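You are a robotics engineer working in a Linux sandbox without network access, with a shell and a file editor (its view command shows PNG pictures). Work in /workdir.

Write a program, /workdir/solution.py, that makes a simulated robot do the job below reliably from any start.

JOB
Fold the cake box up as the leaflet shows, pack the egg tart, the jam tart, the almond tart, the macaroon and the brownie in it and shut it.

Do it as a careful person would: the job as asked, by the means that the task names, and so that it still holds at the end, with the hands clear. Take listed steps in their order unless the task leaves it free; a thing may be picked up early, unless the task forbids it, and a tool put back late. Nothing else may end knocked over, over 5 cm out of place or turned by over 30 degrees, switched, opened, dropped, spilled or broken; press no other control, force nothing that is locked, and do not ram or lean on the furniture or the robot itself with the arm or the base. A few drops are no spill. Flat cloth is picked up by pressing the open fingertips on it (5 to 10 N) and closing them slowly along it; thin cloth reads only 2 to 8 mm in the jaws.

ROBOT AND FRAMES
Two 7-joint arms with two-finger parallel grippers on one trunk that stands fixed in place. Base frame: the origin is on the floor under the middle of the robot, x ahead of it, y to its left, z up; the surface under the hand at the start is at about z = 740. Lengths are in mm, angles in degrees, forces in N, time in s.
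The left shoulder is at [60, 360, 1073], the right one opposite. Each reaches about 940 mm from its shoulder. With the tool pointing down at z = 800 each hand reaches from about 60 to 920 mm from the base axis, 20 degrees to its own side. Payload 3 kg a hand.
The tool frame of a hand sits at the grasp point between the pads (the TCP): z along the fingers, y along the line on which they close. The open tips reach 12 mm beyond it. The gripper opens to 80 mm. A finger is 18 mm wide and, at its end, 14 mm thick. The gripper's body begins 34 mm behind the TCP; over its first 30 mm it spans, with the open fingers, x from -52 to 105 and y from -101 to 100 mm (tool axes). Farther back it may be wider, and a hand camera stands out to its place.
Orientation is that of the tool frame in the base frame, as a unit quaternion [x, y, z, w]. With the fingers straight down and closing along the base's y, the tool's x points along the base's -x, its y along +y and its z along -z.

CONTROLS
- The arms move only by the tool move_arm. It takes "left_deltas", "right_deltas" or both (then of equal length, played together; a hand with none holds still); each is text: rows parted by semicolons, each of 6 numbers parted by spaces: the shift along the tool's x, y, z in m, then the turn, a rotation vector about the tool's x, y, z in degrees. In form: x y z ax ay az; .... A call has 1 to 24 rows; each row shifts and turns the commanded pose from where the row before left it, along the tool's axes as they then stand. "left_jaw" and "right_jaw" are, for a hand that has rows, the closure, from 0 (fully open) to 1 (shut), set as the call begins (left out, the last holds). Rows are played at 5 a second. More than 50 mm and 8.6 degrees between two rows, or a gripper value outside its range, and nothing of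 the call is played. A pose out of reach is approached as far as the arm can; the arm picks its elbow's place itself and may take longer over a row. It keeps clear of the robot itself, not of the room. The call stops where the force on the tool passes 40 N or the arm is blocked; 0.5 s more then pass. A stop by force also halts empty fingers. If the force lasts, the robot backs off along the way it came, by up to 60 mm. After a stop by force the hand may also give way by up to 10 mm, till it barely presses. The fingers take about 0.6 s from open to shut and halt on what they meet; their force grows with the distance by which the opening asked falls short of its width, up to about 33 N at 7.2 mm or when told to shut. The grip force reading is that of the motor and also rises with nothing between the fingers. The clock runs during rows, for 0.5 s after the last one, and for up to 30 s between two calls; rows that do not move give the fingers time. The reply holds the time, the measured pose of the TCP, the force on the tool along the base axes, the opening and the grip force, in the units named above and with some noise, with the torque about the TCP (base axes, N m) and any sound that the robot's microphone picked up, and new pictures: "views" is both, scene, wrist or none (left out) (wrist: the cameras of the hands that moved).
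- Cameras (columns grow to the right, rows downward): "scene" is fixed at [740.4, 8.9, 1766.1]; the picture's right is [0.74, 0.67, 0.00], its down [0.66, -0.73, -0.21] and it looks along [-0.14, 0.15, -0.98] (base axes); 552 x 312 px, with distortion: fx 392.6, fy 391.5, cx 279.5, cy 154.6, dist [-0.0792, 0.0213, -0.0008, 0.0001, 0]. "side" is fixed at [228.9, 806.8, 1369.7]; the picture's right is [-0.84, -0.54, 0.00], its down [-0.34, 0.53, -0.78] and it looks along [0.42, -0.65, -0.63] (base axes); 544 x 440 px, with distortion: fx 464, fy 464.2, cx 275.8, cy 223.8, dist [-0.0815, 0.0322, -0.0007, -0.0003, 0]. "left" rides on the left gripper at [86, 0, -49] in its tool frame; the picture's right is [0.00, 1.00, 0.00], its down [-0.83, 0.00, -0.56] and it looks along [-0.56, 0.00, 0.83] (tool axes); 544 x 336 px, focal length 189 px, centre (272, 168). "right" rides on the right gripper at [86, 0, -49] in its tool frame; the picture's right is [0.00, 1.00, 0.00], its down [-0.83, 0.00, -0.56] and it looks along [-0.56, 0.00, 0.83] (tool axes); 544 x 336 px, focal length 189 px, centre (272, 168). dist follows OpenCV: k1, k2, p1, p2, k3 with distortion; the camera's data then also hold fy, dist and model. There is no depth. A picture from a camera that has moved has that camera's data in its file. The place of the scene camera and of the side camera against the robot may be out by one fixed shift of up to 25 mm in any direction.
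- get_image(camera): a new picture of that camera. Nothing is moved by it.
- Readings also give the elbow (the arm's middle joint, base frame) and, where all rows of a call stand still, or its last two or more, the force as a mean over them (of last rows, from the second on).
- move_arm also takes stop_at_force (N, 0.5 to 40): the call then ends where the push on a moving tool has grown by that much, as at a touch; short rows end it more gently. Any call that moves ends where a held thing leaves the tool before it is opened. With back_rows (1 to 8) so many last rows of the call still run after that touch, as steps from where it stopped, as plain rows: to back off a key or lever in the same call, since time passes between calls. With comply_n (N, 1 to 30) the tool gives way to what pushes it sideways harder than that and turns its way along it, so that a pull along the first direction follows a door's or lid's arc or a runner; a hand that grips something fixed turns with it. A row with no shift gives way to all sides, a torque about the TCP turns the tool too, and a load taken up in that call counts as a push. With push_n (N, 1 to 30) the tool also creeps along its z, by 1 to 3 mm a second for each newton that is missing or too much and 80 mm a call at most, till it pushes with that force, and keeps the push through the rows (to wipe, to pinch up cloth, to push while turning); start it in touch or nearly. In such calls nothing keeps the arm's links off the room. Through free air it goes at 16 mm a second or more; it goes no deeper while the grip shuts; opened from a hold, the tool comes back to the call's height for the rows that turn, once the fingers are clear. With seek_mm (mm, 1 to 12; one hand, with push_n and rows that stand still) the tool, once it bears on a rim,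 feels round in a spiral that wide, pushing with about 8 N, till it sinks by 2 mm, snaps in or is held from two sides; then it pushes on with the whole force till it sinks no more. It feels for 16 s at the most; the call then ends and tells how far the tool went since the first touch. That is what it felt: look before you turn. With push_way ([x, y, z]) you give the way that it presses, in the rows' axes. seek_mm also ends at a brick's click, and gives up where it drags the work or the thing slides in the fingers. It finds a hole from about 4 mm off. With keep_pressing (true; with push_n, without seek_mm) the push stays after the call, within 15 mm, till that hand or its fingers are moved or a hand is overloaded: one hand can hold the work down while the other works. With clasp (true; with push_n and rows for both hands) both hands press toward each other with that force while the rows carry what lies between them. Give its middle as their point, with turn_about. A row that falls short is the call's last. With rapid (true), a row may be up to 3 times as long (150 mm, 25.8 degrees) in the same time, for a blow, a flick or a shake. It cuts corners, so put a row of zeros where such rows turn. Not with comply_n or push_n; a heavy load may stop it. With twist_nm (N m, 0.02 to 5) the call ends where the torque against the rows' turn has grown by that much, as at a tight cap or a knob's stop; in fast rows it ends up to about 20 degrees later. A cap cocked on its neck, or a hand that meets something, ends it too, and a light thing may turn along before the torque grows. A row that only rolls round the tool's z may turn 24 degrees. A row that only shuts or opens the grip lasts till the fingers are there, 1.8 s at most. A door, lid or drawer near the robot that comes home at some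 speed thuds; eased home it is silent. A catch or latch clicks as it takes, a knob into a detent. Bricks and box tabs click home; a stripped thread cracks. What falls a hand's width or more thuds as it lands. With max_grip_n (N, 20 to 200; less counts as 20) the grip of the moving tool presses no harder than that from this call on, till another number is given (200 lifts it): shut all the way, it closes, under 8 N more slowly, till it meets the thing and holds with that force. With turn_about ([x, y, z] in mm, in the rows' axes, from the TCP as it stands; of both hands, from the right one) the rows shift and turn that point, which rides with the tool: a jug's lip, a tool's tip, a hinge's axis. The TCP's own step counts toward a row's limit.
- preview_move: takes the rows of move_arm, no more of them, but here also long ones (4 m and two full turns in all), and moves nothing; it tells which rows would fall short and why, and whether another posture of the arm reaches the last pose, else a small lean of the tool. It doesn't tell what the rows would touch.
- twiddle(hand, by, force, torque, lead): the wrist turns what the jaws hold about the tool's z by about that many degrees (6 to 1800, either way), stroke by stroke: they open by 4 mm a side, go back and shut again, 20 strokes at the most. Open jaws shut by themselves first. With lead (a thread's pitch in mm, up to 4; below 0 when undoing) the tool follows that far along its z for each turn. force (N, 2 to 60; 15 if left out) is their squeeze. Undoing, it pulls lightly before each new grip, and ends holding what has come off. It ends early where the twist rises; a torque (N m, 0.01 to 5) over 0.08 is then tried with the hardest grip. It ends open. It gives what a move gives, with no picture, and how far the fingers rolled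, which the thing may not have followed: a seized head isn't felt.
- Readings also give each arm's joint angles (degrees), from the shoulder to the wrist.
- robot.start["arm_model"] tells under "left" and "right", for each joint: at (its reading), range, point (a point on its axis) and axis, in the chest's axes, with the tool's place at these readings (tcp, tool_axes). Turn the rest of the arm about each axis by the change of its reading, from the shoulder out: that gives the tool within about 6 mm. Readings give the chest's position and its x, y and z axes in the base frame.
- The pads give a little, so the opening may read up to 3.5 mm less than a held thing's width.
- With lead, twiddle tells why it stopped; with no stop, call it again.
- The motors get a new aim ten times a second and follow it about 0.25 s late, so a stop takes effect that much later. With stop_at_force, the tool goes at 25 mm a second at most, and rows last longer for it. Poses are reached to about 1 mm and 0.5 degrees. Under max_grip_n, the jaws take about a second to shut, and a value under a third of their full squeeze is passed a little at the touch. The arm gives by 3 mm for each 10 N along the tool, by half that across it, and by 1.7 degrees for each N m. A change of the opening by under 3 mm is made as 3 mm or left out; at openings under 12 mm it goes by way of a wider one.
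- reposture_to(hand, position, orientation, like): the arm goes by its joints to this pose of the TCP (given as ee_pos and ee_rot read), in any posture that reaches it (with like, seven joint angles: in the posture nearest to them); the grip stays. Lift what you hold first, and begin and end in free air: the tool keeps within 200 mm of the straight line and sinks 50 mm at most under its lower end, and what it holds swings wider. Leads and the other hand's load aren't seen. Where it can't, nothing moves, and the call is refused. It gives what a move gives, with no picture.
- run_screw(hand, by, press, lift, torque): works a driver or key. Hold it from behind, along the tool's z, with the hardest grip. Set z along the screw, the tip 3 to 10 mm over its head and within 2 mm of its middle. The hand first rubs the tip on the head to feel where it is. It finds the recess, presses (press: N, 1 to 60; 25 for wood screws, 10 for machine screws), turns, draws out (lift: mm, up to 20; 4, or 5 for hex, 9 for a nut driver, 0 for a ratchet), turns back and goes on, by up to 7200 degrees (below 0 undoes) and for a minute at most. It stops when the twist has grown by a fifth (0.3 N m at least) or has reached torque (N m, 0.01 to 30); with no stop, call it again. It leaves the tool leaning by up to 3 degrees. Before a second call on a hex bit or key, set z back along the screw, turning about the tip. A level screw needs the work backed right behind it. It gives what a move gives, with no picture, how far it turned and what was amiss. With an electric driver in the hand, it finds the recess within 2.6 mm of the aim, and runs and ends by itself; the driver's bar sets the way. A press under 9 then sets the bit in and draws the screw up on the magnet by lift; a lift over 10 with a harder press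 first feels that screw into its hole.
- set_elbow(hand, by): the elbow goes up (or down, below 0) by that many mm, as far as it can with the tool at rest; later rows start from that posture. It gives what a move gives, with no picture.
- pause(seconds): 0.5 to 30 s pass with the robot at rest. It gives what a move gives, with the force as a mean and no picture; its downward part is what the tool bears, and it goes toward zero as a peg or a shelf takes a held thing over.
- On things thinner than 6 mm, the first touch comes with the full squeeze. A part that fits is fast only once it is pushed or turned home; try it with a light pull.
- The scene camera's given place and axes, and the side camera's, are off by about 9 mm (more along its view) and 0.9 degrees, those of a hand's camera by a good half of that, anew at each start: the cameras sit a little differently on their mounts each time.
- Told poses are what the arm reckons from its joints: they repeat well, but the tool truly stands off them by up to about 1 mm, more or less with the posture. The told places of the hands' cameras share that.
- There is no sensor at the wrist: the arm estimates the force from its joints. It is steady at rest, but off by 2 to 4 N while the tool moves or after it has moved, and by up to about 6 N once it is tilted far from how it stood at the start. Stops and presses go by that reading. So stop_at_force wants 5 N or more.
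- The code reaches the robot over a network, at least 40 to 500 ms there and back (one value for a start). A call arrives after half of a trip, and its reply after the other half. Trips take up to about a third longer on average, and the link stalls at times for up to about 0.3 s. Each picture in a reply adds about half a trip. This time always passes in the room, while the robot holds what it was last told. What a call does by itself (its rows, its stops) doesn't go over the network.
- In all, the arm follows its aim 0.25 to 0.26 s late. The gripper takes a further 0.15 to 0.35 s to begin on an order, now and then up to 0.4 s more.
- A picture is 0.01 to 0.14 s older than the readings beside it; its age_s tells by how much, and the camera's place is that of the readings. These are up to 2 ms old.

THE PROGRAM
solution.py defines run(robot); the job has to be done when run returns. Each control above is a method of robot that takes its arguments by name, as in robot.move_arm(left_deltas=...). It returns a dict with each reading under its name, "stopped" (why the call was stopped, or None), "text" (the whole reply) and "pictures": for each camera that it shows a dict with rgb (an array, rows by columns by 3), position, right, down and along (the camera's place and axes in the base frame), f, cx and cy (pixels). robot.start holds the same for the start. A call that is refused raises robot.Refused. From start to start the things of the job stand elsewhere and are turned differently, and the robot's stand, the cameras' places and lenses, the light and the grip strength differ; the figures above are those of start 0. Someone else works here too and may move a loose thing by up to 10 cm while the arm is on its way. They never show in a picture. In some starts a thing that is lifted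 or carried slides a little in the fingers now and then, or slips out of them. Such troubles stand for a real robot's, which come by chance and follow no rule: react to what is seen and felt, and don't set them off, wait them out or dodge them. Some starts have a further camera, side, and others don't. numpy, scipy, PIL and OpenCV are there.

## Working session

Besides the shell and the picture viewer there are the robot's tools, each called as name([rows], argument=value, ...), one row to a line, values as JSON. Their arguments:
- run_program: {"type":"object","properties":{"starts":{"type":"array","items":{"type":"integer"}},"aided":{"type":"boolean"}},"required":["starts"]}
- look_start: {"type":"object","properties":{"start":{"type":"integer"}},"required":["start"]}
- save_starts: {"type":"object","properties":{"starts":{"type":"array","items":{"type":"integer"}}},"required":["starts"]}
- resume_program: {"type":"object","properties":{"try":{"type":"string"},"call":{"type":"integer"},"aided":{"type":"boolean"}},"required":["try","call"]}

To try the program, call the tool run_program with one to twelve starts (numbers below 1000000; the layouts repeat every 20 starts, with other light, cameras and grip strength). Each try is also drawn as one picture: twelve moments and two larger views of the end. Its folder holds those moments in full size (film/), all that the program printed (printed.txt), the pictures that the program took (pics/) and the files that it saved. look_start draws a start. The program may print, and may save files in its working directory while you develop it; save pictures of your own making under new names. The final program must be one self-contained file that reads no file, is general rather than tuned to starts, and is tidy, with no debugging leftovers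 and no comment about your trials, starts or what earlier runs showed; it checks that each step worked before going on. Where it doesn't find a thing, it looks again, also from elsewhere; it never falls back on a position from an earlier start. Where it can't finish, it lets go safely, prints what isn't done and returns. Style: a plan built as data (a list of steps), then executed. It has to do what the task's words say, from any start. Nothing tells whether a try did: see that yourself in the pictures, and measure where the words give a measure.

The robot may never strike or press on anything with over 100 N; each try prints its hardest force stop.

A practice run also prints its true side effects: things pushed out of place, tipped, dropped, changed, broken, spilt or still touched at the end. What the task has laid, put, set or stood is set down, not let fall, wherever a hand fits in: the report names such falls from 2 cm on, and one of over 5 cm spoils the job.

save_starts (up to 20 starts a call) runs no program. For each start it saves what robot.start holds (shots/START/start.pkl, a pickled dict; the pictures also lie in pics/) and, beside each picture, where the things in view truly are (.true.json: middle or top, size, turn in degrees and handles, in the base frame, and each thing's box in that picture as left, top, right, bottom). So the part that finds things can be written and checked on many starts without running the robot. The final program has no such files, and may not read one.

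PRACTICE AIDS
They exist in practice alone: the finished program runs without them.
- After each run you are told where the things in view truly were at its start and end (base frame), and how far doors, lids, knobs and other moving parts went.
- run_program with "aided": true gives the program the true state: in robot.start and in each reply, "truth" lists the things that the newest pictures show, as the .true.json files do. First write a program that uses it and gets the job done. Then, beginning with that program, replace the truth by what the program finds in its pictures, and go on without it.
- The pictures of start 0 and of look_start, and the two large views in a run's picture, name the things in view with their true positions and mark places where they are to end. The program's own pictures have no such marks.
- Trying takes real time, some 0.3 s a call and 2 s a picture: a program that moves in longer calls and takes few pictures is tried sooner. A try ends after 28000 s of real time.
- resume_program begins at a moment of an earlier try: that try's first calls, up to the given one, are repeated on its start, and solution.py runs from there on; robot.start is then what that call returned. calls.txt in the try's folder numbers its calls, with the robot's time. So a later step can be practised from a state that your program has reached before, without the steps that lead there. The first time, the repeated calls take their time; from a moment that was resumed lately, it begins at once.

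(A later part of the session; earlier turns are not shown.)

```bash
cd /workdir; cat dev/base0.py; cat dev/lib.py
```

```text
import numpy as np, cv2, json, pickle
from scipy.spatial.transform import Rotation as Rot, Slerp
np.set_printoptions(precision=1,suppress=True,linewidth=200)
def unit(v): v=np.array(v,float); return v/np.linalg.norm(v)
def axes(z,x):
    z=unit(z); x=np.array(x,float); x=unit(x-z*(x@z)); return np.stack([x,np.cross(z,x),z],1)
class Bot:
    def __init__(s,robot):
        s.r=robot; s.last=robot.start; s.cmd={}; s.sync('left'); s.sync('right')
    def meas(s,h): return np.array(s.last[h+'_ee_pos'],float), Rot.from_quat(s.last[h+'_ee_rot']).as_matrix()
    def sync(s,h): s.cmd[h]=s.meas(h)
    def split(s,h,R):
        z=R[:,2]; ax=np.cross([0,0,-1.],z); n=np.linalg.norm(ax); sw=ax/n*np.arctan2(n,-z[2]) if n>1e-9 else np.zeros(3)
        x=Rot.from_rotvec(-sw).apply(R[:,0]); mid=np.radians(-45 if h=='left' else 45)
        return np.r_[sw,(np.arctan2(-x[1],-x[0])-mid+np.pi)%(2*np.pi)-np.pi+mid]
    def line(s,h,b,n):
        a=s.cmd[h]; u,v=s.split(h,a[1]),s.split(h,b[1]); out=[]
        for k in range(1,n+1):
            w=u+(v-u)*k/n
            out.append((a[0]+(b[0]-a[0])*k/n,(Rot.from_rotvec(w[:3])*Rot.from_rotvec([0,0,w[3]])).as_matrix()@np.diag([-1.,1,-1])))
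        return out
    def nrows(s,h,b,step,turn):
        a=s.cmd[h]
        return max(1,int(np.ceil(max(np.linalg.norm(b[0]-a[0])/step,np.degrees(np.linalg.norm(s.split(h,a[1])-s.split(h,b[1])))/turn)-1e-6)))
    def rows(s,h,poses):
        a=s.cmd[h]; out=[]
        for b in poses:
            d=a[1].T@(b[0]-a[0])/1000; w=Rot.from_matrix(a[1].T@b[1]).as_rotvec(degrees=True)
            out.append(' '.join(f'{v:.6f}' for v in [*d,*w])); a=b
        return '; '.join(out)
    def play(s,paths,jaw={},**kw):
        n=len(next(iter(paths.values())))
        for i in range(0,n,24):
            args=dict(kw)
            if i+24<n: args.pop('views',None)
            for h,p in paths.items():
                args[h+'_deltas']=s.rows(h,p[i:i+24])
                if h in jaw: args[h+'_jaw']=jaw[h]
            s.last=s.r.move_arm(**args)
            for h,p in paths.items(): s.cmd[h]=p[i:i+24][-1]
            for l in s.last['text'].split('\n'):
                if not l.startswith(('clock','left_','right_','chest','left joints allow','right joints allow','stops so far','stopped in')): print('NOTE',l[:300],s.last['left_joint angles'],s.last['right_joint angles'])
            if 'out of reach' in s.last['text']:
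                for h in paths: s.sync(h)
                break
            if s.last['stopped']:
                print('STOP',s.last['stopped'][:90])
                for h in paths: s.sync(h)
                break
        return s.last
    def go(s,step=40,turn=7,jaw={},left=None,right=None,**kw):
        tg={h:(np.array(t[0],float),t[1]) for h,t in (('left',left),('right',right)) if t is not None}
        n=max(s.nrows(h,t,step,turn) for h,t in tg.items())
        return s.play({h:s.line(h,t,n) for h,t in tg.items()},jaw,**kw)
SH={'left side':'LS','right side':'RS','left front ear':'LF','right front ear':'RF','left back ear':'LB','right back ear':'RB','front wall':'FW','wall top':'WT','inner wall':'IW','back wall':'BW','lid':'LID','left lid wing':'LW','right lid wing':'RW','lid flap':'FL'}
class Dev(Bot):
    def __init__(s,robot):
        super().__init__(robot); s.show=('left',); s.T={}; s.take(robot.start); s.take(robot.get_image(camera='side')); s.frame()
    def take(s,r):
        seen={t['name']:t for t in r.get('truth',[])}; s.T.update(seen); return seen
    def frame(s):
        t=s.T['cake box']; s.c=np.array([*t['centre'][:2],740.]); s.yaw=t['yaw']; s.B=Rot.from_euler('z',s.yaw,degrees=True).as_matrix()
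    def P(s,p,z=(0,0,-1),x=(-1,0,0)): return (s.c+s.B@np.array(p,float), s.B@axes(z,x))
    def st(s,tag,cams=('side',)):
        seen={}
        for c in cams: seen.update(s.take(s.r.get_image(camera=c)))
        b=seen.get('cake box',{})
        print(tag,'|',b.get('centre'),b.get('yaw'),b.get('tilt'),' '.join(f"{SH[n[9:]]}={t['now']:.0f}" for n,t in seen.items() if n[9:] in SH and (abs(t['now'])>0.5)),'|',s.f())
    def f(s):
        o=''
        for h in s.show:
            p,R=s.meas(h); o+=f" e{s.B.T@(p-s.cmd[h][0])}{s.B.T@Rot.from_matrix(R@s.cmd[h][1].T).as_rotvec(degrees=True)}"; o+=f" {h[0]}{s.B.T@(p-s.c)} F{s.B.T@np.array(s.last[h+'_contact_force'])}"
        return o
def tilt(az,t):
    """tool z and x for a hand leaning toward azimuth az (deg) by t, camera on the upper side"""
    a,t=np.radians(az),np.radians(t); h=np.array([np.cos(a),np.sin(a),0])
    return dict(z=-h*np.sin(t)-np.array([0,0,1])*np.cos(t), x=-h*np.cos(t)+np.array([0,0,1])*np.sin(t))
Z=np.array([0,0,1.]); X=np.array([1.,0,0]); Y=np.array([0,1.,0])
def rot(ax,deg): return Rot.from_rotvec(np.radians(deg)*unit(ax)).as_matrix()
def about(pose,pt,ax,deg):
    R=rot(ax,deg); return (pt+R@(pose[0]-pt),R@pose[1])
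def jw(w): return float(np.clip(1-w/80,0,1))
def wof(th,lam,d=32,L=48):
    l=np.radians(lam); e=14 if lam>0 else 0; r=np.radians(th-lam); D=d+e
    hc=17.8 if th-lam<90 else 0
    a=L*np.cos(r)-8
    if th-lam>25: a=min((hc+D*np.sin(l))/np.tan(r)+1.5/np.sin(r),a if th-lam<45 else 99)
    return a+D*np.cos(l)-e
STEPS=((0,-20),(15,-12),(30,-2),(45,6),(58,12),(70,16),(80,20),(90,23),(100,26),(110,28),(120,28),(132,28),(144,28),(156,28),(170,28))
class Lib(Dev):
    def W(s,pose): return (s.c+s.B@pose[0],s.B@pose[1])
    def mv(s,left=None,right=None,lw=None,rw=None,**kw):
        jaw={h:jw(w) for h,w in (('left',lw),('right',rw)) if w is not None}
        return s.go(left=None if left is None else s.W(left),right=None if right is None else s.W(right),jaw=jaw,**kw)
    def path(s,h,poses,w=None,step=30,turn=7,**kw):
        keep=s.cmd[h]; out=[]
        for p in poses:
            p=s.W(p); out+=s.line(h,p,s.nrows(h,p,step,turn)); s.cmd[h]=p
        s.cmd[h]=keep
        return s.play({h:out},{} if w is None else {h:jw(w)},**kw)
    def loc(s,h): p,R=s.cmd[h]; return (s.B.T@(p-s.c),s.B.T@R)
    def stt(s,t,c=('side',)): s.st(t+''.join(f" w{s.last[h+'_opening']:.0f}g{s.last[h+'_grasp_force']:.0f}" for h in s.show),c)
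def H(hg,u,cam,d,lam,w,z):
    l=np.radians(lam); a=np.sin(l)*u+np.cos(l)*Z; n=np.cos(l)*u-np.sin(l)*Z; e=14 if lam>0 else 0
    return (hg+(d+e)*u+z*Z-(w/2+e)*n+12.2*a,axes(-a,cam))
def HK(c,u,cam,lam,w):
    """outer pad's top corner at c"""
    l=np.radians(lam); a=np.sin(l)*u+np.cos(l)*Z; n=np.cos(l)*u-np.sin(l)*Z
    return (c+w/2*n-5.6*a,axes(-a,cam))
def lean(p,az,t): d=tilt(az,t); return (np.array(p,float),axes(d['z'],d['x']))
def up(pose,dz): return (pose[0]+np.array([0,0,dz]),pose[1])
def back(pose,d): return (pose[0]-pose[1][:,2]*d,pose[1])
SHO={'left':np.array([60,360,740.]),'right':np.array([60,-360,740.])}
def pressed(b,h,pose,ez):
    r=b.B.T@(b.c-SHO[h])+pose[0]; r=unit(r*(1,1,0))
    return (pose[0]-ez*(Z+0.25*r),pose[1])
def hpose(b,h,hg,u,cam,d,th,lam,L,ez):
    w=wof(th,lam,d,L); l=np.radians(lam); arm=(w/2+(14 if lam>0 else 0))*np.cos(l)-12.2*np.sin(l)
    return pressed(b,h,H(hg,u,cam,d,lam+0.0017*1.9*ez*arm,w,3),ez),w
def hangle(b,h,hg,u):
    p,R=b.meas(h); p=b.B.T@(p-b.c); R=b.B.T@R; n=R[:,1]*np.sign(R[:,1]@u); q=p+12.2*R[:,2]-n*b.last[h+'_opening']/2-hg
    x,z=q@u,q[2]-1.5
    return 180-np.degrees(np.arctan2(z,x)-np.arcsin(1.5/np.hypot(x,z)))
def hfold(b,h,hg,u,cam,top,first=0,L=48,d=39,log=()):
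    for th,lam in STEPS[first:]:
        th=min(th,top); P,w=hpose(b,h,hg,u,cam,d,th,lam,L,10)
        one(b,h,P,w,step=2.5,turn=2.5)
        if th in log or th==top: b.stt(f'{th} est{hangle(b,h,hg,u):.0f}')
        if th==top: break
    one(b,h,hpose(b,h,hg,u,cam,d,top,28,L,3)[0],step=3)
    for th,lam in ((120,28),(100,26),(75,20)):
        one(b,h,*hpose(b,h,hg,u,cam,d,th,lam,L,3),step=3,turn=3)
    one(b,h,up(b.loc(h),12),step=4); one(b,h,up(b.loc(h),70),step=20); b.stt('up')
def leanc(p,sy,t):
    """lean toward sy*Y, camera on the lower (outer) side"""
    t=np.radians(t); return (np.array(p,float),axes((0,-sy*np.sin(t),-np.cos(t)),(0,sy,0)))
def tipat(pose): return (pose[0]-12.2*pose[1][:,2],pose[1])
HAND={1:'left',-1:'right'}
def one(b,h,pose,w=None,**kw): return b.mv(**{h:pose,h[0]+'w':w},**kw)
def park(b,h):
    sy=1 if h=='left' else -1
    p=b.loc(h); one(b,h,up(p,max(0,110-p[0][2])),step=30); one(b,h,leanc((0,sy*210,170),sy,15))
def pinch(b,sx,sy,y=None,t=20,dx=0):
    h=HAND[sy]; P=leanc((sx*(86.5+dx),y if y is not None else (70 if sy>0 else -58),41),sy,t)
    one(b,h,back(P,70),44); one(b,h,back(P,30),step=20); one(b,h,P,step=10); one(b,h,P,0); b.path(h,[P]*3)
    return P
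def unpinch(b,h):
    P=b.loc(h); one(b,h,P,40); one(b,h,back(P,70),step=20)
def ear(b,sx,sy,top=166,log=()):
    h=HAND[sy]; hg=np.array([sx*86.5,sy*88.2,0])
    def at(ph,gap=0):
        a=np.radians(ph); e=np.array([-sx*np.sin(a),sy*np.cos(a),0]); n=np.array([-sx*np.cos(a),-sy*np.sin(a),0])
        sup=16*abs(n[0])+9*abs(n[1])
        return tipat(leanc(hg+36*e-(1.5+sup+gap)*n+30*Z,sy,10+15*np.clip(ph/150,0,1)))
    one(b,h,up(at(-40,8),70),0); one(b,h,at(-40,8),step=15)
    for a0,a1 in ((-40,45),(45,90),(90,top)):
        b.path(h,[at(a) for a in np.linspace(a0,a1,9)[1:]])
        if log: b.stt(f'ear{a1}',log)
    b.path(h,[at(a) for a in np.linspace(top,100,6)[1:]]+[up(at(100),d) for d in(10,25,50,75)])
def holdpose(y=54,z=3,t=16):
    t=np.radians(t); R=axes((0,-np.sin(t),-np.cos(t)),-X); R=rot(Y,8)@R
    return tipat((np.array([-4,y+14,z],float)-14*np.array([0,np.cos(t),-np.sin(t)]),R))
def ramp(T,r,ph,t,x):
    a=np.radians(ph); e=np.array([0,-np.cos(a),np.sin(a)]); n=np.array([0,np.sin(a),np.cos(a)]); P=lean((0,0,0),-90,t)
    return tipat((np.array([x,T[0],T[1]])+r*e-(1.5+9*abs(n@P[1][:,0]))*n,P[1]))

def mark(b,t): print('==',t,'clock',b.last['clock'])
def hook_edge(b,hg,u,cam,L,top,d=39):
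    h='left'; e=hg-L*u
    A=HK(e-9*u-5.5*Z,u,cam,-20,80); E=HK(e+(L+d-81-0)*u-5.5*Z,u,cam,-20,80)
    one(b,h,up(A,70),80); one(b,h,up(A,15),step=20); one(b,h,A,step=8); one(b,h,E,step=6)
    one(b,h,pressed(b,h,H(hg,u,cam,d,-18.5,80,3),10),step=2.5)
    hfold(b,h,hg,u,cam,top,0,L,d)
def hook_tilt(b,hg,L,top,edge,holder,d=39):
    piv=np.array([edge,0,0]); T=lambda pose,t:about(pose,piv,-Y,t); pt=lambda p,t:T((np.array(p,float),np.eye(3)),t)[0]
    R=hg[0]+L-edge; t9=np.degrees(28/R); y=hg[1]; xe=hg[0]+L
    one(b,'right',T(holder,np.degrees(46/R)),step=3,turn=3)
    E=HK(pt((xe-6,y,0),t9),-X,Y,-28,80); A=(E[0]+(25,0,0),E[1])
    one(b,'left',up(A,90),80); one(b,'left',A,step=15); one(b,'left',E,step=6)
    one(b,'right',T(holder,t9-1),step=3,turn=3); b.stt('rest'); unpinch(b,'right'); park(b,'right')
    one(b,'left',HK(np.array((xe-8.5,y,23.)),-X,Y,-10,80),step=3,turn=3)
    w=wof(30,-3,d,L)+5
    one(b,'left',H(hg,-X,Y,d,-3,w,6),w,step=2,turn=2)
    w=wof(35,3,d,L); one(b,'left',pressed(b,'left',H(hg,-X,Y,d,4,w,3),8),w,step=2,turn=2); b.stt('4')
    hfold(b,'left',hg,-X,Y,top,3,L,d)
def sides(b,EDGE):
    a=np.radians(b.yaw); dx=EDGE+14+86.5*np.cos(a)-b.c[0]; D=b.B.T@np.array([dx/.92,55/.92,0]); G=lambda p:(np.array(p,float),axes(-Z,Y))
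    one(b,'left',G((0,65,70)),0); one(b,'left',G((0,65,18))); one(b,'left',G((0,65,10)),step=2); one(b,'left',G(D+(0,65,10)),step=8); one(b,'left',G(D+(0,65,70))); b.stt('drag'); b.frame()
    hook_edge(b,np.array([-86.5,0,0]),X,Y,48,156); b.frame(); park(b,'left'); mark(b,'LS')
    P=pinch(b,-1,-1,y=-20); b.c[0]=EDGE+46.5; b.B=np.eye(3); one(b,'right',up(P,1),step=8,turn=2); b.stt('moved')
    hook_tilt(b,np.array([86.5,55,0]),48,156,-46.5,P); b.frame(); mark(b,'RS')
def ears(b,EDGE):
    P=pinch(b,-1,1,dx=4); b.c[0]=EDGE+115; b.B=np.eye(3); one(b,'left',up(P,1),step=8,turn=2); unpinch(b,'left'); b.stt('moved'); b.frame()
    overbend(b,'left',np.array([-86.5,0,0]),X,Y,156,48); b.frame()
    overbend(b,'left',np.array([86.5,0,0]),-X,Y,156,48); b.frame(); mark(b,'over'); b.show=()
    P=pinch(b,-1,1); one(b,'left',up(P,-3),step=2)
    ear(b,-1,-1); unpinch(b,'left'); b.stt('LF'); b.frame()
    P=pinch(b,1,1); one(b,'left',up(P,-3),step=2)
    ear(b,1,-1); unpinch(b,'left'); b.stt('RF'); b.frame(); park(b,'left')
    P=pinch(b,1,-1); one(b,'right',up(P,-3),step=2)
    ear(b,1,1); unpinch(b,'right'); b.stt('RB'); b.frame()
    P=pinch(b,-1,-1); one(b,'right',up(P,-3),step=2)
    ear(b,-1,1); unpinch(b,'right'); park(b,'right'); park(b,'left'); b.stt('LB'); b.frame(); mark(b,'ears')
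def front12(b):
    P=pinch(b,-1,1,y=35); one(b,'left',up(P,38),step=8)
    xf=-62
    R0=tipat(lean((xf,-185,9),-90,50))
    one(b,'right',up(back(R0,50),110),0); one(b,'right',back(R0,50),step=25); one(b,'right',R0,step=8)
    one(b,'left',up(P,0),step=5); one(b,'left',up(P,-6),step=2)
    b.path('right',[ramp((-91.6,1.5),80,a,50,xf) for a in np.linspace(12,88,20)]); b.stt('fw88'); mark(b,'fw88')
    T=(-89,50)
    for a0,a1 in((90,130),(130,165),(165,185),(185,205),(205,225)):
        r=b.path('right',[ramp(T,36,a,50-15*(a-90)/130,xf+(a-90)*.2) for a in np.linspace(a0,a1,8)]); b.stt(f'iw{a1}',('side','right'))
        if r['stopped'] or r['right_contact_force'][2]>15: break
    b.path('right',[ramp(T,40,a,45,-40) for a in np.linspace(a1-15,100,8)]); p=b.loc('right'); one(b,'right',(p[0]+(0,-70,30),p[1]),step=10); b.stt('rest',('side','right')); mark(b,'front12')
def wov(th,lam,D,L):
    l=np.radians(lam); r=np.radians(th-lam); hc=17.8 if th-lam<90 else 0
    a=(hc+D*np.sin(l))/np.tan(r)+1.5/np.sin(r)
    if th-lam<90: a=min(a,L*np.cos(r)+1.5)
    return a+D*np.cos(l)-14
def overbend(b,h,hg,u,cam,top,L,d=50):
    def at(th,lam,ez,w=None):
        w=w or wov(th,lam,d+14,L); l=np.radians(lam); arm=(w/2+14)*np.cos(l)-12.2*np.sin(l)
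        return pressed(b,h,H(hg,u,cam,d,lam+0.0032*max(ez,0)*arm,w,3),ez),w
    P,w=at(0,15,0,80); A=(P[0]-6*u,P[1])
    one(b,h,up(A,75),80); one(b,h,up(A,8),step=20); one(b,h,at(0,15,10,80)[0],step=3)
    for th,lam in((75,15),(88,15),(100,15),(112,17),(124,19),(136,21),(147,22),(top,22-max(0,top-156)*.35)):
        one(b,h,*at(th,lam,10),step=6,turn=3)
    b.stt(f'over est{hangle(b,h,hg,u):.0f}')
    one(b,h,at(top,22,4)[0],step=3)
    for th,lam in((135,21),(112,17),(82,15)): one(b,h,*at(th,lam,4),step=12,turn=4)
    b.path(h,[up(b.loc(h),z) for z in(4,8,14,30,55,80)]); b.stt('up')
def holdlid(b,y=215):
    P=tipat(leanc((0,y,3),1,12)); one(b,'left',up(P,90),0); one(b,'left',up(P,12),step=25); one(b,'left',pressed(b,'left',P,6),step=4)
def tuck(b,x=0):
    h='right'; R=axes(-Z,X); G=lambda yin,z,w:tipat((np.array([x,yin-w/2,z]),R))
    def iw(fw,ph,r=38):
        f,a=np.radians(fw),np.radians(ph); m=(f+a)/2+0.3
        T=np.array([-91.6-48*np.cos(f)-6.8*np.cos(m),1.5+48*np.sin(f)+6.8*np.sin(m)]); e=np.array([-np.cos(a),np.sin(a)]); n=np.array([np.sin(a),np.cos(a)])
        q=T+r*e-1.5*n; return q[0]-14*np.clip((180-ph)/40,0,1),q[1]
    w=54; y,z=iw(52,120)
    one(b,h,G(y-8,z+60,w),w); one(b,h,G(y-8,z+6,w),step=15)
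    b.path(h,[G(*iw(f,p),w) for f,p in((52,122),(60,131),(68,141),(76,151),(83,161),(87,170),(88,180),(88,190))],step=4); b.stt('level',('side','right'))
    for dl in(22,35,47,58,68,78,88):
        a=np.radians(dl); y=-84.8+38*np.cos(a)+1.5*np.sin(a); z=49.5-38*np.sin(a)+1.5*np.cos(a); w=y+93.5
        r=one(b,h,G(y,z,w),w,step=3); b.stt(f'd{dl}')
        if r['stopped']: return
    one(b,h,G(y,z,w),0); b.path(h,[b.loc(h)]*3); b.stt('squeezed')
    one(b,h,b.loc(h),36); b.stt('open'); one(b,h,up(b.loc(h),90),step=15); b.stt('up',('side','right'))
BH=np.array([0,91.7,1.5])
def onlid(be,ep,s,t,x,gap=0):
    """closed fingers leaning t toward +y, touching the lid's outer face s from its hinge"""
    be,a=np.radians(be),np.radians(ep); e=np.array([0,np.cos(a),np.sin(a)]); n=np.array([0,np.sin(a),-np.cos(a)]); P=lean((0,0,0),90,t)
    return tipat((BH+(x,48*np.cos(be),48*np.sin(be))+s*e+(1.5+gap+9*abs(n@P[1][:,0]))*n,P[1]))
def seg(f,a,b,n): return [f(*(np.array(a)+(np.array(b)-a)*k/n)) for k in range(1,n+1)]
def sweep(b,keys,x,cams=('side',)):
    f=lambda be,ep,s,t:onlid(be,ep,s,t,x)
    for k0,k1 in zip(keys,keys[1:]):
        r=b.path('left',seg(f,k0,k1,max(3,int(np.linalg.norm(f(*k0)[0]-f(*k1)[0])/10))))
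        if cams: b.stt(str(k1),cams)
def backwall(b):
    P=pinch(b,-1,-1,y=-25,t=30,dx=3); one(b,'right',up(P,42),step=8); b.stt('lifted')
    xf=-50; R0=tipat(lean((xf,341,9),90,50))
    one(b,'left',up(back(R0,50),110),0); one(b,'left',back(R0,50),step=25); one(b,'left',R0,step=8)
    one(b,'right',up(P,0),step=5); one(b,'right',up(P,-6),step=2); b.stt('down')
    sweep(b,[(2,4,195,50),(18,33,192,55),(28,66,188,62),(28,92,175,70),(32,97,110,70),(42,102,60,68),(56,108,32,62),(72,118,14,55),(84,120,0,50),(91,100,-6,50)],xf)
    sweep(b,[(91,100,-6,50),(70,100,10,60),(45,90,60,70),(35,75,170,70),(20,35,235,60)],xf); one(b,'left',up(b.loc('left'),60)); b.stt('rest'); return P
LEANS={40:((0,-20),(15,-12),(30,-2),(45,2),(60,7),(75,13),(90,19),(105,23),(115,24),(130,24),(150,20),(160,14.7),(170,7.8),(178,1.8)),
       48:((0,-20),(15,-12),(30,-2),(45,6),(58,12),(70,16),(80,20),(90,23),(100,26),(110,28),(135,28),(150,25),(160,18))}
def fork(th,d,L):
    """lean and opening with the outer finger on a flap at th"""
    lam=np.interp(th,*np.array(LEANS[L],float).T); l=np.radians(lam); r=np.radians(th-lam); e=14*(lam>0); D=d+e
    rho=min(L,(17.8*(th-lam<90)+D*np.sin(l)+1.5*np.cos(l)+1.5*np.cos(r))/np.sin(r))
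    return lam,D*np.cos(l)-1.5*np.sin(l)+rho*np.cos(r)+1.5*np.sin(r)-e
def fpose(b,hg,u,cam,d,lam,w,ez):
    l=np.radians(lam); arm=(w/2+(14 if lam>0 else 0))*np.cos(l)-12.2*np.sin(l)
    return pressed(b,'left',H(hg,u,cam,d,lam+0.0032*ez*arm,w,3),ez)
def fold2(b,hg,u,cam,d,L,th0,top,w,log=(60,90,130,150,160,170)):
    log=list(log); lam0=fork(th0,d,L)[0]
    for th in np.r_[np.arange(th0,top,1.),top]:
        lam,w1=fork(th,d,L)
        if w-w1>=3.3 or abs(lam-lam0)>3 or th==top:
            if w-w1>=3.1: w=w1
            one(b,'left',fpose(b,hg,u,cam,d,lam,w,10),w,step=8,turn=4); lam0=lam
            if log and th>=log[0] or th==top: log=log[1:]; b.stt(f'{th} est{hangle(b,"left",hg,u):.0f}')
    return w
def unfold(b,hg,u,cam,d,L,top):
    lam,w=fork(top,d,L); one(b,'left',fpose(b,hg,u,cam,d,lam,w,4),step=3)
    for th in (150,135,120,105,90,75):
        lam,w=fork(th,d,L); one(b,'left',fpose(b,hg,u,cam,d,lam,w,4),w,step=12,turn=8)
def inlid(p,be,ep):
    be,a=np.radians(be),np.radians(ep); s=p[1]-139.7
    return BH+(p[0],48*np.cos(be)+s*np.cos(a)-(1.5+9*np.sin(a))*np.sin(a),48*np.sin(be)+s*np.sin(a)+(1.5+9*np.sin(a))*np.cos(a))
def hook_air(b,P,hg,u,cam,top,first=(45,75),lift=0,L=40,d=47):
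    def at(be,ep,out):
        Q=H(hg,u,cam,d-out,-22,80,3); c=hg+(d-out)*u+3*Z; R=rot(X,max(0,ep-8)*abs(u[1])*.8)
        return (inlid(c,be,ep)+R@(Q[0]-c),R@Q[1])
    a1=np.degrees(np.arcsin(33/(hg+d*u-BH)[1]))
    if lift: one(b,'right',up(P,lift),step=8)
    one(b,'left',up(at(*first,15),60),80); one(b,'left',at(*first,15),step=20)
    b.path('left',seg(at,(*first,15),(a1,a1,15),12)); b.stt('lowered',('side','left'))
    one(b,'left',at(a1,a1,0),step=5)
    if lift: one(b,'right',P,step=6); one(b,'right',up(P,-5),step=3)
    b.stt('hooked')
    e=hg-L*u
    one(b,'left',HK(e+8.5*u+23*Z,u,cam,-10,80),step=3,turn=3)
    d+=3; one(b,'left',fpose(b,hg,u,cam,d,-2,80,8),step=2,turn=2); b.stt('30')
    fold2(b,hg,u,cam,d,L,33,top,80,log=(90,)); unfold(b,hg,u,cam,d,L,top)
    Q=b.loc('left'); c=hg+d*u+3*Z
    b.path('left',[(Q[0]+inlid(c,a*.6,a)-c,Q[1]) for a in np.linspace(0,45,10)]); one(b,'left',up(b.loc('left'),70)); b.stt('up',('side','left'))
def flatten(b):
    f=lambda be,ep,s:(lambda P:(P[0],axes(-Z,-Y)))(tipat((BH+(0,48*np.cos(np.radians(be))+s*np.cos(np.radians(ep))-9*np.sin(np.radians(ep)),2+48*np.sin(np.radians(be))+s*np.sin(np.radians(ep))),axes(-Z,-Y))))
    A=f(50,85,195); one(b,'left',(A[0]+(0,120,90),A[1]),0); one(b,'left',up(A,70)); one(b,'left',A,step=15)
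    b.path('left',seg(f,(50,85,195),(20,40,180),12)+seg(f,(20,40,180),(0,0,130),12)); b.stt('flat')
    one(b,'left',up(b.loc('left'),170),step=20); b.stt('flat rest')
def pinchfront(b,x=0):
    P=(np.array([x,-88.2,38.]),axes(-Z,X)); one(b,'right',up(P,70),40); one(b,'right',P,step=15); one(b,'right',P,0); b.path('right',[P]*3); one(b,'right',up(P,-5),step=2); return P
def reraise(b,P,xf=-30):
    one(b,'right',up(P,45),step=8); R0=tipat(lean((xf,296,9),90,50))
    one(b,'left',up(back(R0,50),130),0); one(b,'left',back(R0,50),step=25); b.stt('pre',('side','left')); one(b,'left',R0,step=8)
    one(b,'right',up(P,0),step=5); one(b,'right',up(P,-6),step=2); b.stt('down')
    sweep(b,[(3,5,155,50),(22,35,152,55),(38,68,148,62),(50,92,140,70)],xf)
    sweep(b,[(50,92,140,70),(35,70,150,70),(20,40,200,60)],xf,()); b.stt('rest')
def holdtop(b,x=-20,t=25):
    l=np.radians(t); Q=tipat(leanc((x,-88.5+9*np.cos(l),51.5+9*np.sin(l)),-1,t))
    one(b,'right',up(Q,60),60); one(b,'right',up(Q,6),step=15); one(b,'right',pressed(b,'right',Q,7),step=3); return Q
```

```bash
cd /workdir; for e in e19 e20 e22 e23 e25; do echo "--- $e"; cat dev/$e.py; done; cat mock.py; cat tools.py; ls runs | tail -20
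```

```text
--- e19
def run(robot):
    b=Lib(robot); E=490
    sides(b,E); b.show=(); ears(b,E); b.show=('right',); front12(b)
--- e20
def run(robot):
    b=Lib(robot); E=490
    ears(b,E); b.show=('right',); front12(b)
    unpinch(b,'left'); holdlid(b); b.stt('held'); b.frame(); mark(b,'pre-tuck'); tuck(b); one(b,'left',up(b.loc('left'),100)); park(b,'right'); b.stt('end',('side','scene'))
--- e22
def run(robot):
    b=Lib(robot); b.show=('left',)
    P=backwall(b); mark(b,'bw')
--- e23
def run(robot):
    b=Lib(robot); b.show=('left',); P=leanc((-89.5,-25,41),-1,30); p=b.loc('right'); P=((p[0][0],p[0][1],41.),p[1]); P=(np.array(P[0]),P[1]); one(b,'right',up(P,-6),0)
    one(b,'left',up(b.loc('left'),60))
    low=lambda:45*(b.T['cake box back wall']['now']+b.T['cake box lid']['now']*.7<16)
    hook_air(b,P,np.array([-82.1,240,0]),X,-Y,165); mark(b,'LW')
    hook_air(b,P,np.array([82.1,240,0]),-X,-Y,165,(30,45),low()); mark(b,'RW')
    hook_air(b,P,np.array([20,312,0]),-Y,-X,172,(30,45),low()); mark(b,'FL')
--- e25
def run(robot):
    b=Lib(robot); b.show=('left','right'); xf=-30
    unpinch(b,'right'); Q=holdtop(b); b.stt('held')
    sweep(b,[(3,5,155,50),(22,35,152,55),(48,68,148,62),(64,89,135,70)],xf)
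    if b.T['cake box']['tilt']>3: return
    sweep(b,[(64,89,135,70),(80,108,120,68),(90,125,110,58),(90,140,110,50),(90,158,110,45)],xf)
    if b.T['cake box']['tilt']>3: return
    one(b,'right',up(Q,5),step=3); one(b,'right',back(up(Q,5),120),step=20); b.show=('left',); b.stt('released'); mark(b,'158')
    sweep(b,[(90,158,110,45),(90,167,110,40),(90,173,110,40),(90,178,110,40),(90,180,110,40)],xf,('side','right'))
    P=b.loc('left'); one(b,'left',up(P,-4),step=2); b.stt('pressed',('side','right')); one(b,'left',up(P,10),step=3); b.stt('off',('side','right'))
    one(b,'left',up(P,30),step=3); b.stt('off',('side','right'))
"""dry run: python3 mock.py x y [yaw]  - integrates rows, checks reach and arm-arm clearance"""
import sys,runpy,numpy as np,io,contextlib
from scipy.spatial.transform import Rotation as Rot
import kin
from tools import load
class M:
    class Refused(Exception): pass
    def __init__(s,x,y,yaw):
        s.q={h:np.array(kin.AM[h]['at'],float) for h in('left','right')}; s.T={h:kin.frames(h,s.q[h])[-1] for h in s.q}; s.op={'left':80,'right':80}
        s.truth=[dict(name='cake box',centre=[x,y,741],yaw=yaw,tilt=0)]+[dict(name='cake box '+n,now=0,centre=[0,0,0]) for n in 'left side,right side,left front ear,right front ear,left back ear,right back ear,front wall,wall top,inner wall,back wall,lid,left lid wing,right lid wing,lid flap'.split(',')]
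        s.truth+=[dict(name=n,centre=[x+a,y-b,761],yaw=-90) for n,a,b in(('egg tart',-45,250),('jam tart',-45,334),('almond tart',40,250),('macaroon',40,334),('brownie',125,290))]
        s.n=0; s.start=s.rep(); s.log=[]
    def rep(s):
        d=dict(stopped=None,text='',clock=0,truth=s.truth,pictures={})
        for h in s.q:
            d.update({h+'_ee_pos':s.T[h][:3,3].copy(),h+'_ee_rot':Rot.from_matrix(s.T[h][:3,:3]).as_quat(),h+'_contact_force':np.zeros(3),h+'_torque':np.zeros(3),h+'_opening':s.op[h],h+'_grasp_force':0,h+'_joint angles':s.q[h].round()})
        return d
    def get_image(s,**k): return s.rep()
    def pause(s,**k): return s.rep()
    def move_arm(s,**k):
        s.n+=1; rows={h:np.array([[float(v) for v in r.split()] for r in k[h+'_deltas'].split(';')]) for h in s.q if h+'_deltas' in k}
        for h in rows:
            if h+'_jaw' in k: s.op[h]=80*(1-k[h+'_jaw'])
        n=len(next(iter(rows.values()))); worst=(999,); err=0
        for i in range(n):
            for h,r in rows.items():
                assert np.linalg.norm(r[i,:3])<=.05 and np.linalg.norm(r[i,3:])<=8.6,r[i]
                D=np.eye(4); D[:3,3]=r[i,:3]*1000; D[:3,:3]=Rot.from_rotvec(r[i,3:],degrees=True).as_matrix(); s.T[h]=s.T[h]@D
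                s.q[h],e,a=kin.ik(h,s.q[h],s.T[h][:3,3],s.T[h][:3,:3]); err=max(err,e,a)
            if i%4==3 or i==n-1:
                C={h:kin.cloud(h,s.q[h],s.op[h]) for h in s.q}; worst=min(worst,kin.clearance(C['left'],C['right']))
        lim=min(min((s.q[h]-kin.LO).min(),(kin.HI-s.q[h]).min()) for h in rows); fl=min(kin.floor(C[h]) for h in rows)
        if worst[0]<25 or err>1.5 or lim<4 or fl[0]<6: print('MOCK call',s.n,list(rows),'clear',worst,'err',round(err),'lim',round(lim),'floor',fl,[s.q[h].round() for h in rows],file=sys.stderr)
        return s.rep()
a=[float(v) for v in sys.argv[1:]]+[0]
m=M(*a[:3])
with contextlib.redirect_stdout(io.StringIO()): runpy.run_path('solution.py')['run'](m)
print('mock ok',m.n,'calls')
import numpy as np, cv2, pickle, json, glob, sys
def mosaic(ims, cols, out, scale=1.0, labels=None):
    ims=[cv2.resize(i,None,fx=scale,fy=scale,interpolation=cv2.INTER_CUBIC if scale>1 else cv2.INTER_AREA) for i in ims]
    h=max(i.shape[0] for i in ims); w=max(i.shape[1] for i in ims)
    rows=(len(ims)+cols-1)//cols
    M=np.zeros((rows*h,cols*w,3),np.uint8)
    for k,i in enumerate(ims):
        r,c=divmod(k,cols); M[r*h:r*h+i.shape[0],c*w:c*w+i.shape[1]]=i
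        if labels: cv2.putText(M,str(labels[k]),(c*w+4,r*h+16),0,0.55,(0,255,0),2)
    cv2.imwrite(out,M)
def load(s): return pickle.load(open(f'/workdir/shots/{s}/start.pkl','rb'))
def truth(s):
    T={}
    for f in glob.glob(f'/workdir/shots/{s}/pics/*.true.json'):
        for t in json.load(open(f))['things']: T[t['name']]=t
    return T
def ray(p,u,v):
    K=np.array([[p['f'],0,p['cx']],[0,p.get('fy',p['f']),p['cy']],[0,0,1.]])
    d=np.array(p.get('dist',np.zeros(5)),float)
    n=cv2.undistortPoints(np.array([[[u,v]]],float),K,d)[0,0]
    r=np.array(p['right'])*n[0]+np.array(p['down'])*n[1]+np.array(p['along'])
    return np.array(p['position'],float),r/np.linalg.norm(r)
def onz(p,u,v,z):
    o,r=ray(p,u,v); return o+r*(z-o[2])/r[2]
def tri(rays):
    A=sum(np.eye(3)-np.outer(r,r) for o,r in rays); b=sum((np.eye(3)-np.outer(r,r))@o for o,r in rays)
    return np.linalg.solve(A,b)
def proj(p,X):
    X=np.atleast_2d(X)-np.array(p['position'])
    z=X@np.array(p['along']); x=X@np.array(p['right'])/z; y=X@np.array(p['down'])/z
    if 'dist' in p:
        k1,k2,p1,p2,k3=p['dist']; r2=x*x+y*y; s=1+k1*r2+k2*r2**2+k3*r2**3
        x,y=x*s+2*p1*x*y+p2*(r2+2*x*x), y*s+p1*(r2+2*y*y)+2*p2*x*y
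    return np.stack([x*p['f']+p['cx'],y*p.get('fy',p['f'])+p['cy']],-1)
def pic(path):
    p=json.load(open(path.replace('.png','.json'))); p['bgr']=cv2.imread(path); p['rgb']=p['bgr'][:,:,::-1]; return p
def rect(p,c,yaw,xr,yr,z,sc):
    xs=np.arange(xr[0],xr[1],1/sc); ys=np.arange(yr[1],yr[0],-1/sc)
    X,Y=np.meshgrid(xs,ys); a=np.radians(yaw)
    W=np.stack([c[0]+X*np.cos(a)-Y*np.sin(a),c[1]+X*np.sin(a)+Y*np.cos(a),X*0+z],-1).reshape(-1,3)
    uv=proj(p,W).reshape(*X.shape,2).astype(np.float32)
    return cv2.remap(np.ascontiguousarray(p['rgb'][:,:,::-1]),uv[...,0],uv[...,1],cv2.INTER_CUBIC)
def ticks(im,xr,yr,sc,step=20):
    for x in range(int(np.ceil(xr[0]/step))*step,int(xr[1]),step):
        u=int((x-xr[0])*sc); cv2.line(im,(u,0),(u,12),(255,0,0),1); cv2.putText(im,str(x),(u-12,24),0,0.4,(255,0,0),1)
    for y in range(int(np.ceil(yr[0]/step))*step,int(yr[1]),step):
        v=int((yr[1]-y)*sc); cv2.line(im,(0,v),(12,v),(255,0,0),1); cv2.putText(im,str(y),(14,v+4),0,0.4,(255,0,0),1)
    return im
020_start10
021_start10
022_start10
023_start10
024_start10
025_start10
026_start10
027_start10
028_start10
029_start10
030_start10
031_start10
032_start10
033_start10
034_start10
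035_start10
036_start10
037_start10
038_start10
039_start10
```

```bash
cd /workdir; cat runs/035_start10/printed.txt | cut -c1-260; grep -n "" runs/035_start10/calls.txt | sed -n '395,450p' | cut -c1-120
```

```text
lowered w80g0 | [604.0, 109.0, 742.0] 0.0 0 LS=90 LF=90 LID=11 IW=98 WT=81 FW=90 LB=85 FL=1 BW=5 |  e[-0.9  0.2  0.5][0.1 0.1 0. ] l[-92.7 235.7  34.7] F[-0.8 -1.6  0.9]
hooked w80g0 | [604.0, 109.0, 742.0] 0.0 0 LS=90 LID=11 WT=81 FW=90 LB=85 FL=1 BW=5 RS=89 |  e[-1.2  0.4  0.5][ 0.1  0.2 -0.1] l[-78.  235.9  34.7] F[-0.5 -0.9  0.1]
30 w80g0 | [605.0, 109.0, 741.0] 0.0 0 LW=28 LS=89 IW=98 WT=81 FW=90 LB=85 FL=1 |  e[-0.   0.5  7.1][-0.  -1.   0.3] l[-74.3 240.5  13.6] F[-1.4 -1.  16.5]
92.0 est76 w59g0 | [605.0, 109.0, 742.0] 0.0 0 LS=89 LW=87 IW=98 WT=81 FW=90 FL=1 LB=85 |  e[-0.3  0.7  7.3][ 0.2 -1.2  0.2] l[-57.4 240.8  27.2] F[-2.5  0.4 19.2]
165.0 est168 w23g0 | [605.0, 109.0, 742.0] 0.0 0 LW=166 LS=89 FL=1 IW=98 WT=81 FW=90 LB=85 |  e[0.1 0.7 7.9][-0.2 -0.4  0.3] l[-43.3 240.8  18.2] F[-2.5  0.3 18.4]
up w67g0 | [605.0, 109.0, 741.0] 0.0 0 LS=90 IW=98 WT=81 FW=90 LB=85 LW=96 RS=89 RB=82 |  e[-1.3 -0.2  0.2][-0.1  0.2  0.1] l[-64.  199.7 189. ] F[ 1.  -0.8 -2. ]
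== LW clock 534.6
lowered w80g0 | [603.0, 109.0, 785.0] 0.0 1 LS=89 LID=3 IW=98 WT=81 FW=90 LB=85 FL=1 RB=82 |  e[-0.6  0.7  0.5][-0.1  0.3 -0.1] l[ 91.2 236.2  34.7] F[ 0.6  0.6 -0.6]
hooked w80g0 | [604.0, 108.0, 742.0] 0.0 0 LS=90 LID=6 IW=98 WT=81 FW=90 LB=85 FL=1 RB=82 |  e[-0.5  0.4  0.4][-0.1  0.1 -0.1] l[ 76.3 235.9  34.6] F[ 0.9 -0.3 -1. ]
30 w80g0 | [604.0, 109.0, 742.0] 1.0 0 LS=90 RW=30 IW=98 WT=81 FW=90 FL=1 LB=85 |  e[0.7 1.4 7.2][-0.1  0.6  0. ] l[ 71.  241.4  13.7] F[ 0.3  4.3 15. ]
92.0 est88 w59g0 | [604.0, 109.0, 741.0] 1.0 0 LS=90 RW=92 IW=98 WT=81 FL=1 FW=90 LB=85 LW=96 |  e[0.7 1.  8. ][ 0.2  0.7 -0.2] l[ 52.8 241.   27.9] F[ 3.9  1.5 16.1]
165.0 est168 w23g0 | [604.0, 109.0, 742.0] 1.0 0 LS=90 RW=166 FL=1 IW=98 WT=81 FW=90 LB=85 LW=96 |  e[0.9 1.2 8.5][-0.   0.1  0.2] l[ 39.3 241.2  18.8] F[ 2.4  1.6 17. ]
up w67g0 | [604.0, 109.0, 742.0] 0.0 0 LS=90 IW=98 WT=81 FW=90 LB=85 RW=96 RS=89 RB=82 |  e[-1.1  0.2  0.9][0.  0.1 0. ] l[ 59.6 200.  189.7] F[-0.5 -0.4 -1.7]
== RW clock 602.3
lowered w80g0 | [603.0, 108.0, 787.0] 0.0 0 FL=1 LS=90 LID=3 RW=96 WT=81 FW=90 LB=85 LW=96 BW=-5 |  e[-0.6 -0.5  0.3][-0.1  0.1 -0.1] l[ 19.4 317.2  38.9] F[ 0.8 -0.1 -0.1]
hooked w80g0 | [604.0, 109.0, 742.0] 0.0 0 LS=90 FL=1 LID=6 RW=96 WT=81 FW=90 LB=85 LW=96 BW=2 |  e[-0.9  0.2  0.9][ 0.   0.1 -0. ] l[ 19.1 303.2  36.6] F[ 0.8 -0.7  0.2]
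30 w80g0 | [604.0, 109.0, 742.0] 0.0 0 LS=90 FL=32 RW=96 IW=98 WT=81 FW=90 LB=85 LW=96 |  e[0.3 0.3 7.2][-0.6  0.   0.3] l[ 18.3 302.3  13.7] F[-3.7 -0.7 13.9]
92.0 est82 w58g0 | [604.0, 109.0, 742.0] 0.0 0 LS=90 FL=94 RW=96 WT=81 FW=90 LW=96 LB=85 |  e[0.8 1.1 7.7][-1.3 -0.1  0.1] l[ 18.3 285.5  27.6] F[ 0.1  2.4 14.2]
172.0 est173 w23g0 | [604.0, 109.0, 742.0] 0.0 0 LS=90 FL=172 RW=96 IW=98 LW=96 WT=81 FW=90 LB=85 |  e[0.9 0.6 8.8][-0.3 -0.2 -0.1] l[ 18.4 272.7  17.1] F[-1.3 -1.  18.7]
up w67g0 | [604.0, 109.0, 742.0] 0.0 0 LS=90 IW=98 WT=81 FW=90 LB=85 RS=89 FL=101 RB=81 |  e[-0.2  1.2  1.1][-0.2  0.  -0.1] l[ 18.8 246.1 205.5] F[-0.5  0.  -0.5]
== FL clock 672.4
395:395 601.0 s move_arm
396:396 602.3 s move_arm
397:397 602.6 s get_image
398:398 603.0 s get_image
399:399 605.5 s move_arm
400:400 609.1 s move_arm
401:401 610.5 s move_arm
402:402 613.8 s move_arm
403:403 614.1 s get_image
404:404 614.5 s get_image
405:405 616.0 s move_arm
406:406 618.5 s move_arm
407:407 619.7 s move_arm
408:408 620.0 s get_image
409:409 621.8 s move_arm
410:410 624.7 s move_arm
411:411 625.1 s get_image
412:412 626.8 s move_arm
413:413 627.8 s move_arm
414:414 629.3 s move_arm
415:415 630.3 s move_arm
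416:416 631.9 s move_arm
417:417 632.9 s move_arm
418:418 634.4 s move_arm
419:419 636.0 s move_arm
420:420 637.5 s move_arm
421:421 637.8 s get_image
422:422 639.5 s move_arm
423:423 641.0 s move_arm
424:424 642.5 s move_arm
425:425 644.1 s move_arm
426:426 645.6 s move_arm
427:427 647.1 s move_arm
428:428 648.7 s move_arm
429:429 650.2 s move_arm
430:430 651.7 s move_arm
431:431 652.7 s move_arm
432:432 654.2 s move_arm
433:433 655.2 s move_arm
434:434 656.3 s move_arm
435:435 656.6 s get_image
436:436 658.1 s move_arm
437:437 659.8 s move_arm
438:438 661.4 s move_arm
439:439 663.0 s move_arm
440:440 664.5 s move_arm
441:441 666.0 s move_arm
442:442 667.5 s move_arm
443:443 670.3 s move_arm
444:444 672.4 s move_arm
445:445 672.7 s get_image
446:446 673.1 s get_image
```

```bash
cd /workdir; ls runs/039_start10 runs/039_start10/pics | head -50; cat runs/039_start10/printed.txt | cut -c1-250; ls tmp | head -80
```

```text
runs/039_start10:
calls.txt
film
film.png
pics
printed.txt
solution.py

runs/039_start10/pics:
516_side.json
516_side.png
517_side.json
517_side.png
523_side.json
523_side.png
525_side.json
525_side.png
527_side.json
527_side.png
529_side.json
529_side.png
531_side.json
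531_side.png
533_side.json
533_side.png
535_side.json
535_side.png
537_side.json
537_side.png
540_side.json
540_side.png
542_side.json
542_side.png
543_right.json
543_right.png
545_side.json
545_side.png
546_right.json
546_right.png
549_side.json
549_side.png
550_right.json
550_right.png
552_side.json
552_side.png
553_right.json
553_right.png
555_side.json
555_side.png
556_right.json
held w0g31 w60g0 | [603.0, 109.0, 741.0] 0.0 0 WT=81 IW=98 FW=90 FL=101 LID=6 LW=96 LS=90 RW=96 RS=89 |  e[-0.4  0.1  0.3][-0.   0.1 -0.1] l[-30.1 304.2  17.3] F[ 1.4 -0.5 -2. ] e[1.2 0.4 6.6][-0.1 -0.1  0.1] r[-20.2 -86.1  66. ] F[-2.9  0.2 20.4]
(22, 35, 152, 55) w0g31 w60g0 | [603.0, 109.0, 741.0] 0.0 0 WT=82 FL=101 IW=98 FW=90 LID=12 LW=96 LS=90 RW=96 RS=89 |  e[-0.6 -0.4  0.5][-0.   0.3  0. ] l[-30.6 276.3 105.6] F[ 1.  -0.8 -2.3] e[1.3 0.5 6.6][-0.1 -0.1  0.1] r[-20.1 -86.   66. ] F[-2.7
(48, 68, 148, 62) w0g30 w60g1 | [603.0, 109.0, 742.0] 0.0 0 WT=82 IW=97 FW=90 FL=101 LID=22 LW=96 LS=90 RW=96 RS=89 |  e[ 0.1 -0.2  0.6][-0.1  0.3  0.3] l[-29.9 197.6 177.6] F[ 2.6 -0.3 -1.7] e[1.3 0.5 6.6][-0.1 -0.1  0.1] r[-20.1 -86.   66. ] F[-2.6
(64, 89, 135, 70) w0g31 w60g0 | [603.0, 109.0, 742.0] 0.0 0 WT=82 IW=97 FW=90 FL=101 LID=25 LW=96 LS=90 RW=96 RS=89 |  e[0.7 0.2 0.3][ 0.3  0.2 -0. ] l[-29.3 131.5 184. ] F[ 2.   0.3 -0.8] e[1.3 0.5 6.6][-0.1 -0.1  0.1] r[-20.1 -86.   66. ] F[-2.5  1
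(80, 108, 120, 68) w0g30 w60g0 | [603.0, 109.0, 742.0] 0.0 0 WT=82 IW=97 FW=90 LID=26 FL=101 LW=96 LS=90 RW=96 RS=89 |  e[ 0.5 -0.1 -0.1][-0.3  0.5 -0.1] l[-29.5  76.2 168. ] F[ 3.4 -0.1 -0.4] e[1.4 0.5 6.6][-0.1 -0.1  0.1] r[-20. -86.  66.] F[-2.6  
(90, 125, 110, 58) w0g31 w60g0 | [603.0, 109.0, 742.0] 0.0 0 WT=82 LID=34 IW=97 FW=90 LW=96 FL=101 LS=90 RW=96 LB=90 |  e[0.3 0.2 1. ][ 0.2 -0.  -0.2] l[-29.7  40.8 148.2] F[3.4 0.2 0. ] e[1.4 0.4 6.6][-0.1 -0.1  0.1] r[-20.  -86.1  66. ] F[-2.4  1.3
(90, 140, 110, 50) w0g31 w60g0 | [603.0, 109.0, 741.0] 0.0 0 WT=83 LID=47 IW=96 FW=90 LW=96 FL=101 LS=90 RW=96 LB=90 |  e[0.3 1.7 2.2][0.2 0.2 0.2] l[-29.7  20.4 132.6] F[2.3 2.9 2. ] e[1.4 0.4 6.5][-0.1 -0.1  0.1] r[-20.  -86.1  65.9] F[-2.3  1.  19
(90, 158, 110, 45) w0g31 w60g0 | [603.0, 109.0, 741.0] 0.0 0 WT=86 LID=60 IW=93 FW=89 LW=96 FL=145 LS=90 RW=96 LB=90 BW=90 |  e[ 0.5  5.5 10.1][-0.   0.1  0.1] l[-29.5   5.7 114.1] F[-7.4 11.7 25.2] e[1.5 0.1 6.3][ 0.4 -0.1  0.1] r[-19.9 -86.4  65.7]
released w0g30 | [603.0, 108.0, 741.0] 0.0 0 LID=67 LW=96 FL=101 LS=90 WT=88 RW=96 LB=90 IW=92 BW=90 FW=89 |  e[ 0.  -0.   0.4][-0.1  0.1 -0.1] l[-30.    0.2 104.4] F[ 2.  -0.6 -0.1]
== 158 clock 721.6
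(90, 167, 110, 40) w0g30 | [603.0, 107.0, 741.0] 0.0 0 LID=76 LW=96 FL=101 LS=90 WT=88 FW=89 LB=90 RW=96 BW=90 RS=89 |  e[ 0.3 -0.   0.4][ 0.1  0.5 -0.1] l[-29.7  -6.4  89.4] F[ 1.3 -1.  -0.8]
(90, 173, 110, 40) w0g31 | [603.0, 107.0, 741.0] 0.0 0 LID=82 LW=96 LS=90 FL=100 WT=88 FW=89 LB=90 BW=90 RW=96 RS=89 |  e[0.2 0.6 0.6][ 0.1  0.5 -0.1] l[-29.8  -8.3  79.2] F[ 1.8 -2.1  0.5]
(90, 178, 110, 40) w0g30 | [603.0, 106.0, 741.0] 0.0 0 LID=87 LW=96 LS=90 FL=100 WT=88 FW=89 LB=90 BW=90 RW=96 RS=89 |  e[ 0.4 -0.4  0.6][-0.   0.3 -0. ] l[-29.6 -10.5  70.3] F[ 2.6 -1.1 -0.2]
(90, 180, 110, 40) w0g30 | [603.0, 106.0, 741.0] 0.0 0 LID=90 LW=96 LS=90 FL=100 WT=88 FW=89 LB=90 BW=90 RW=96 RS=89 |  e[0.4 0.1 0.1][-0.   0.5 -0.1] l[-29.6 -10.4  66.2] F[ 1.8 -1.3  0.9]
pressed w0g31 | [603.0, 106.0, 741.0] 0.0 0 LID=92 LW=96 LS=90 FL=100 WT=88 FW=89 LB=90 BW=90 RW=96 RS=89 |  e[0.2 0.1 0.5][-0.   0.5 -0.1] l[-29.8 -10.4  62.6] F[ 1.  -1.2  0.5]
off w0g30 | [602.0, 105.0, 741.0] 0.0 0 LID=84 LW=96 LS=90 FL=100 WT=88 FW=89 LB=90 BW=90 RW=96 RS=89 |  e[-0.1 -0.1 -0.2][ 0.1  0.5 -0.1] l[-30.1 -10.6  75.9] F[ 1.6 -0.2 -1.8]
off w0g31 | [603.0, 98.0, 741.0] 1.0 0 LID=77 LW=96 FL=100 LS=90 WT=88 IW=92 LB=89 RW=96 BW=86 FW=89 |  e[0.7 0.3 0.2][ 0.1  0.4 -0.1] l[-29.3 -10.2  96.3] F[ 2.3  0.  -1.3]
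a.png
b.png
c.png
edge.py
g.py
k.py
k2.py
pack.py
```

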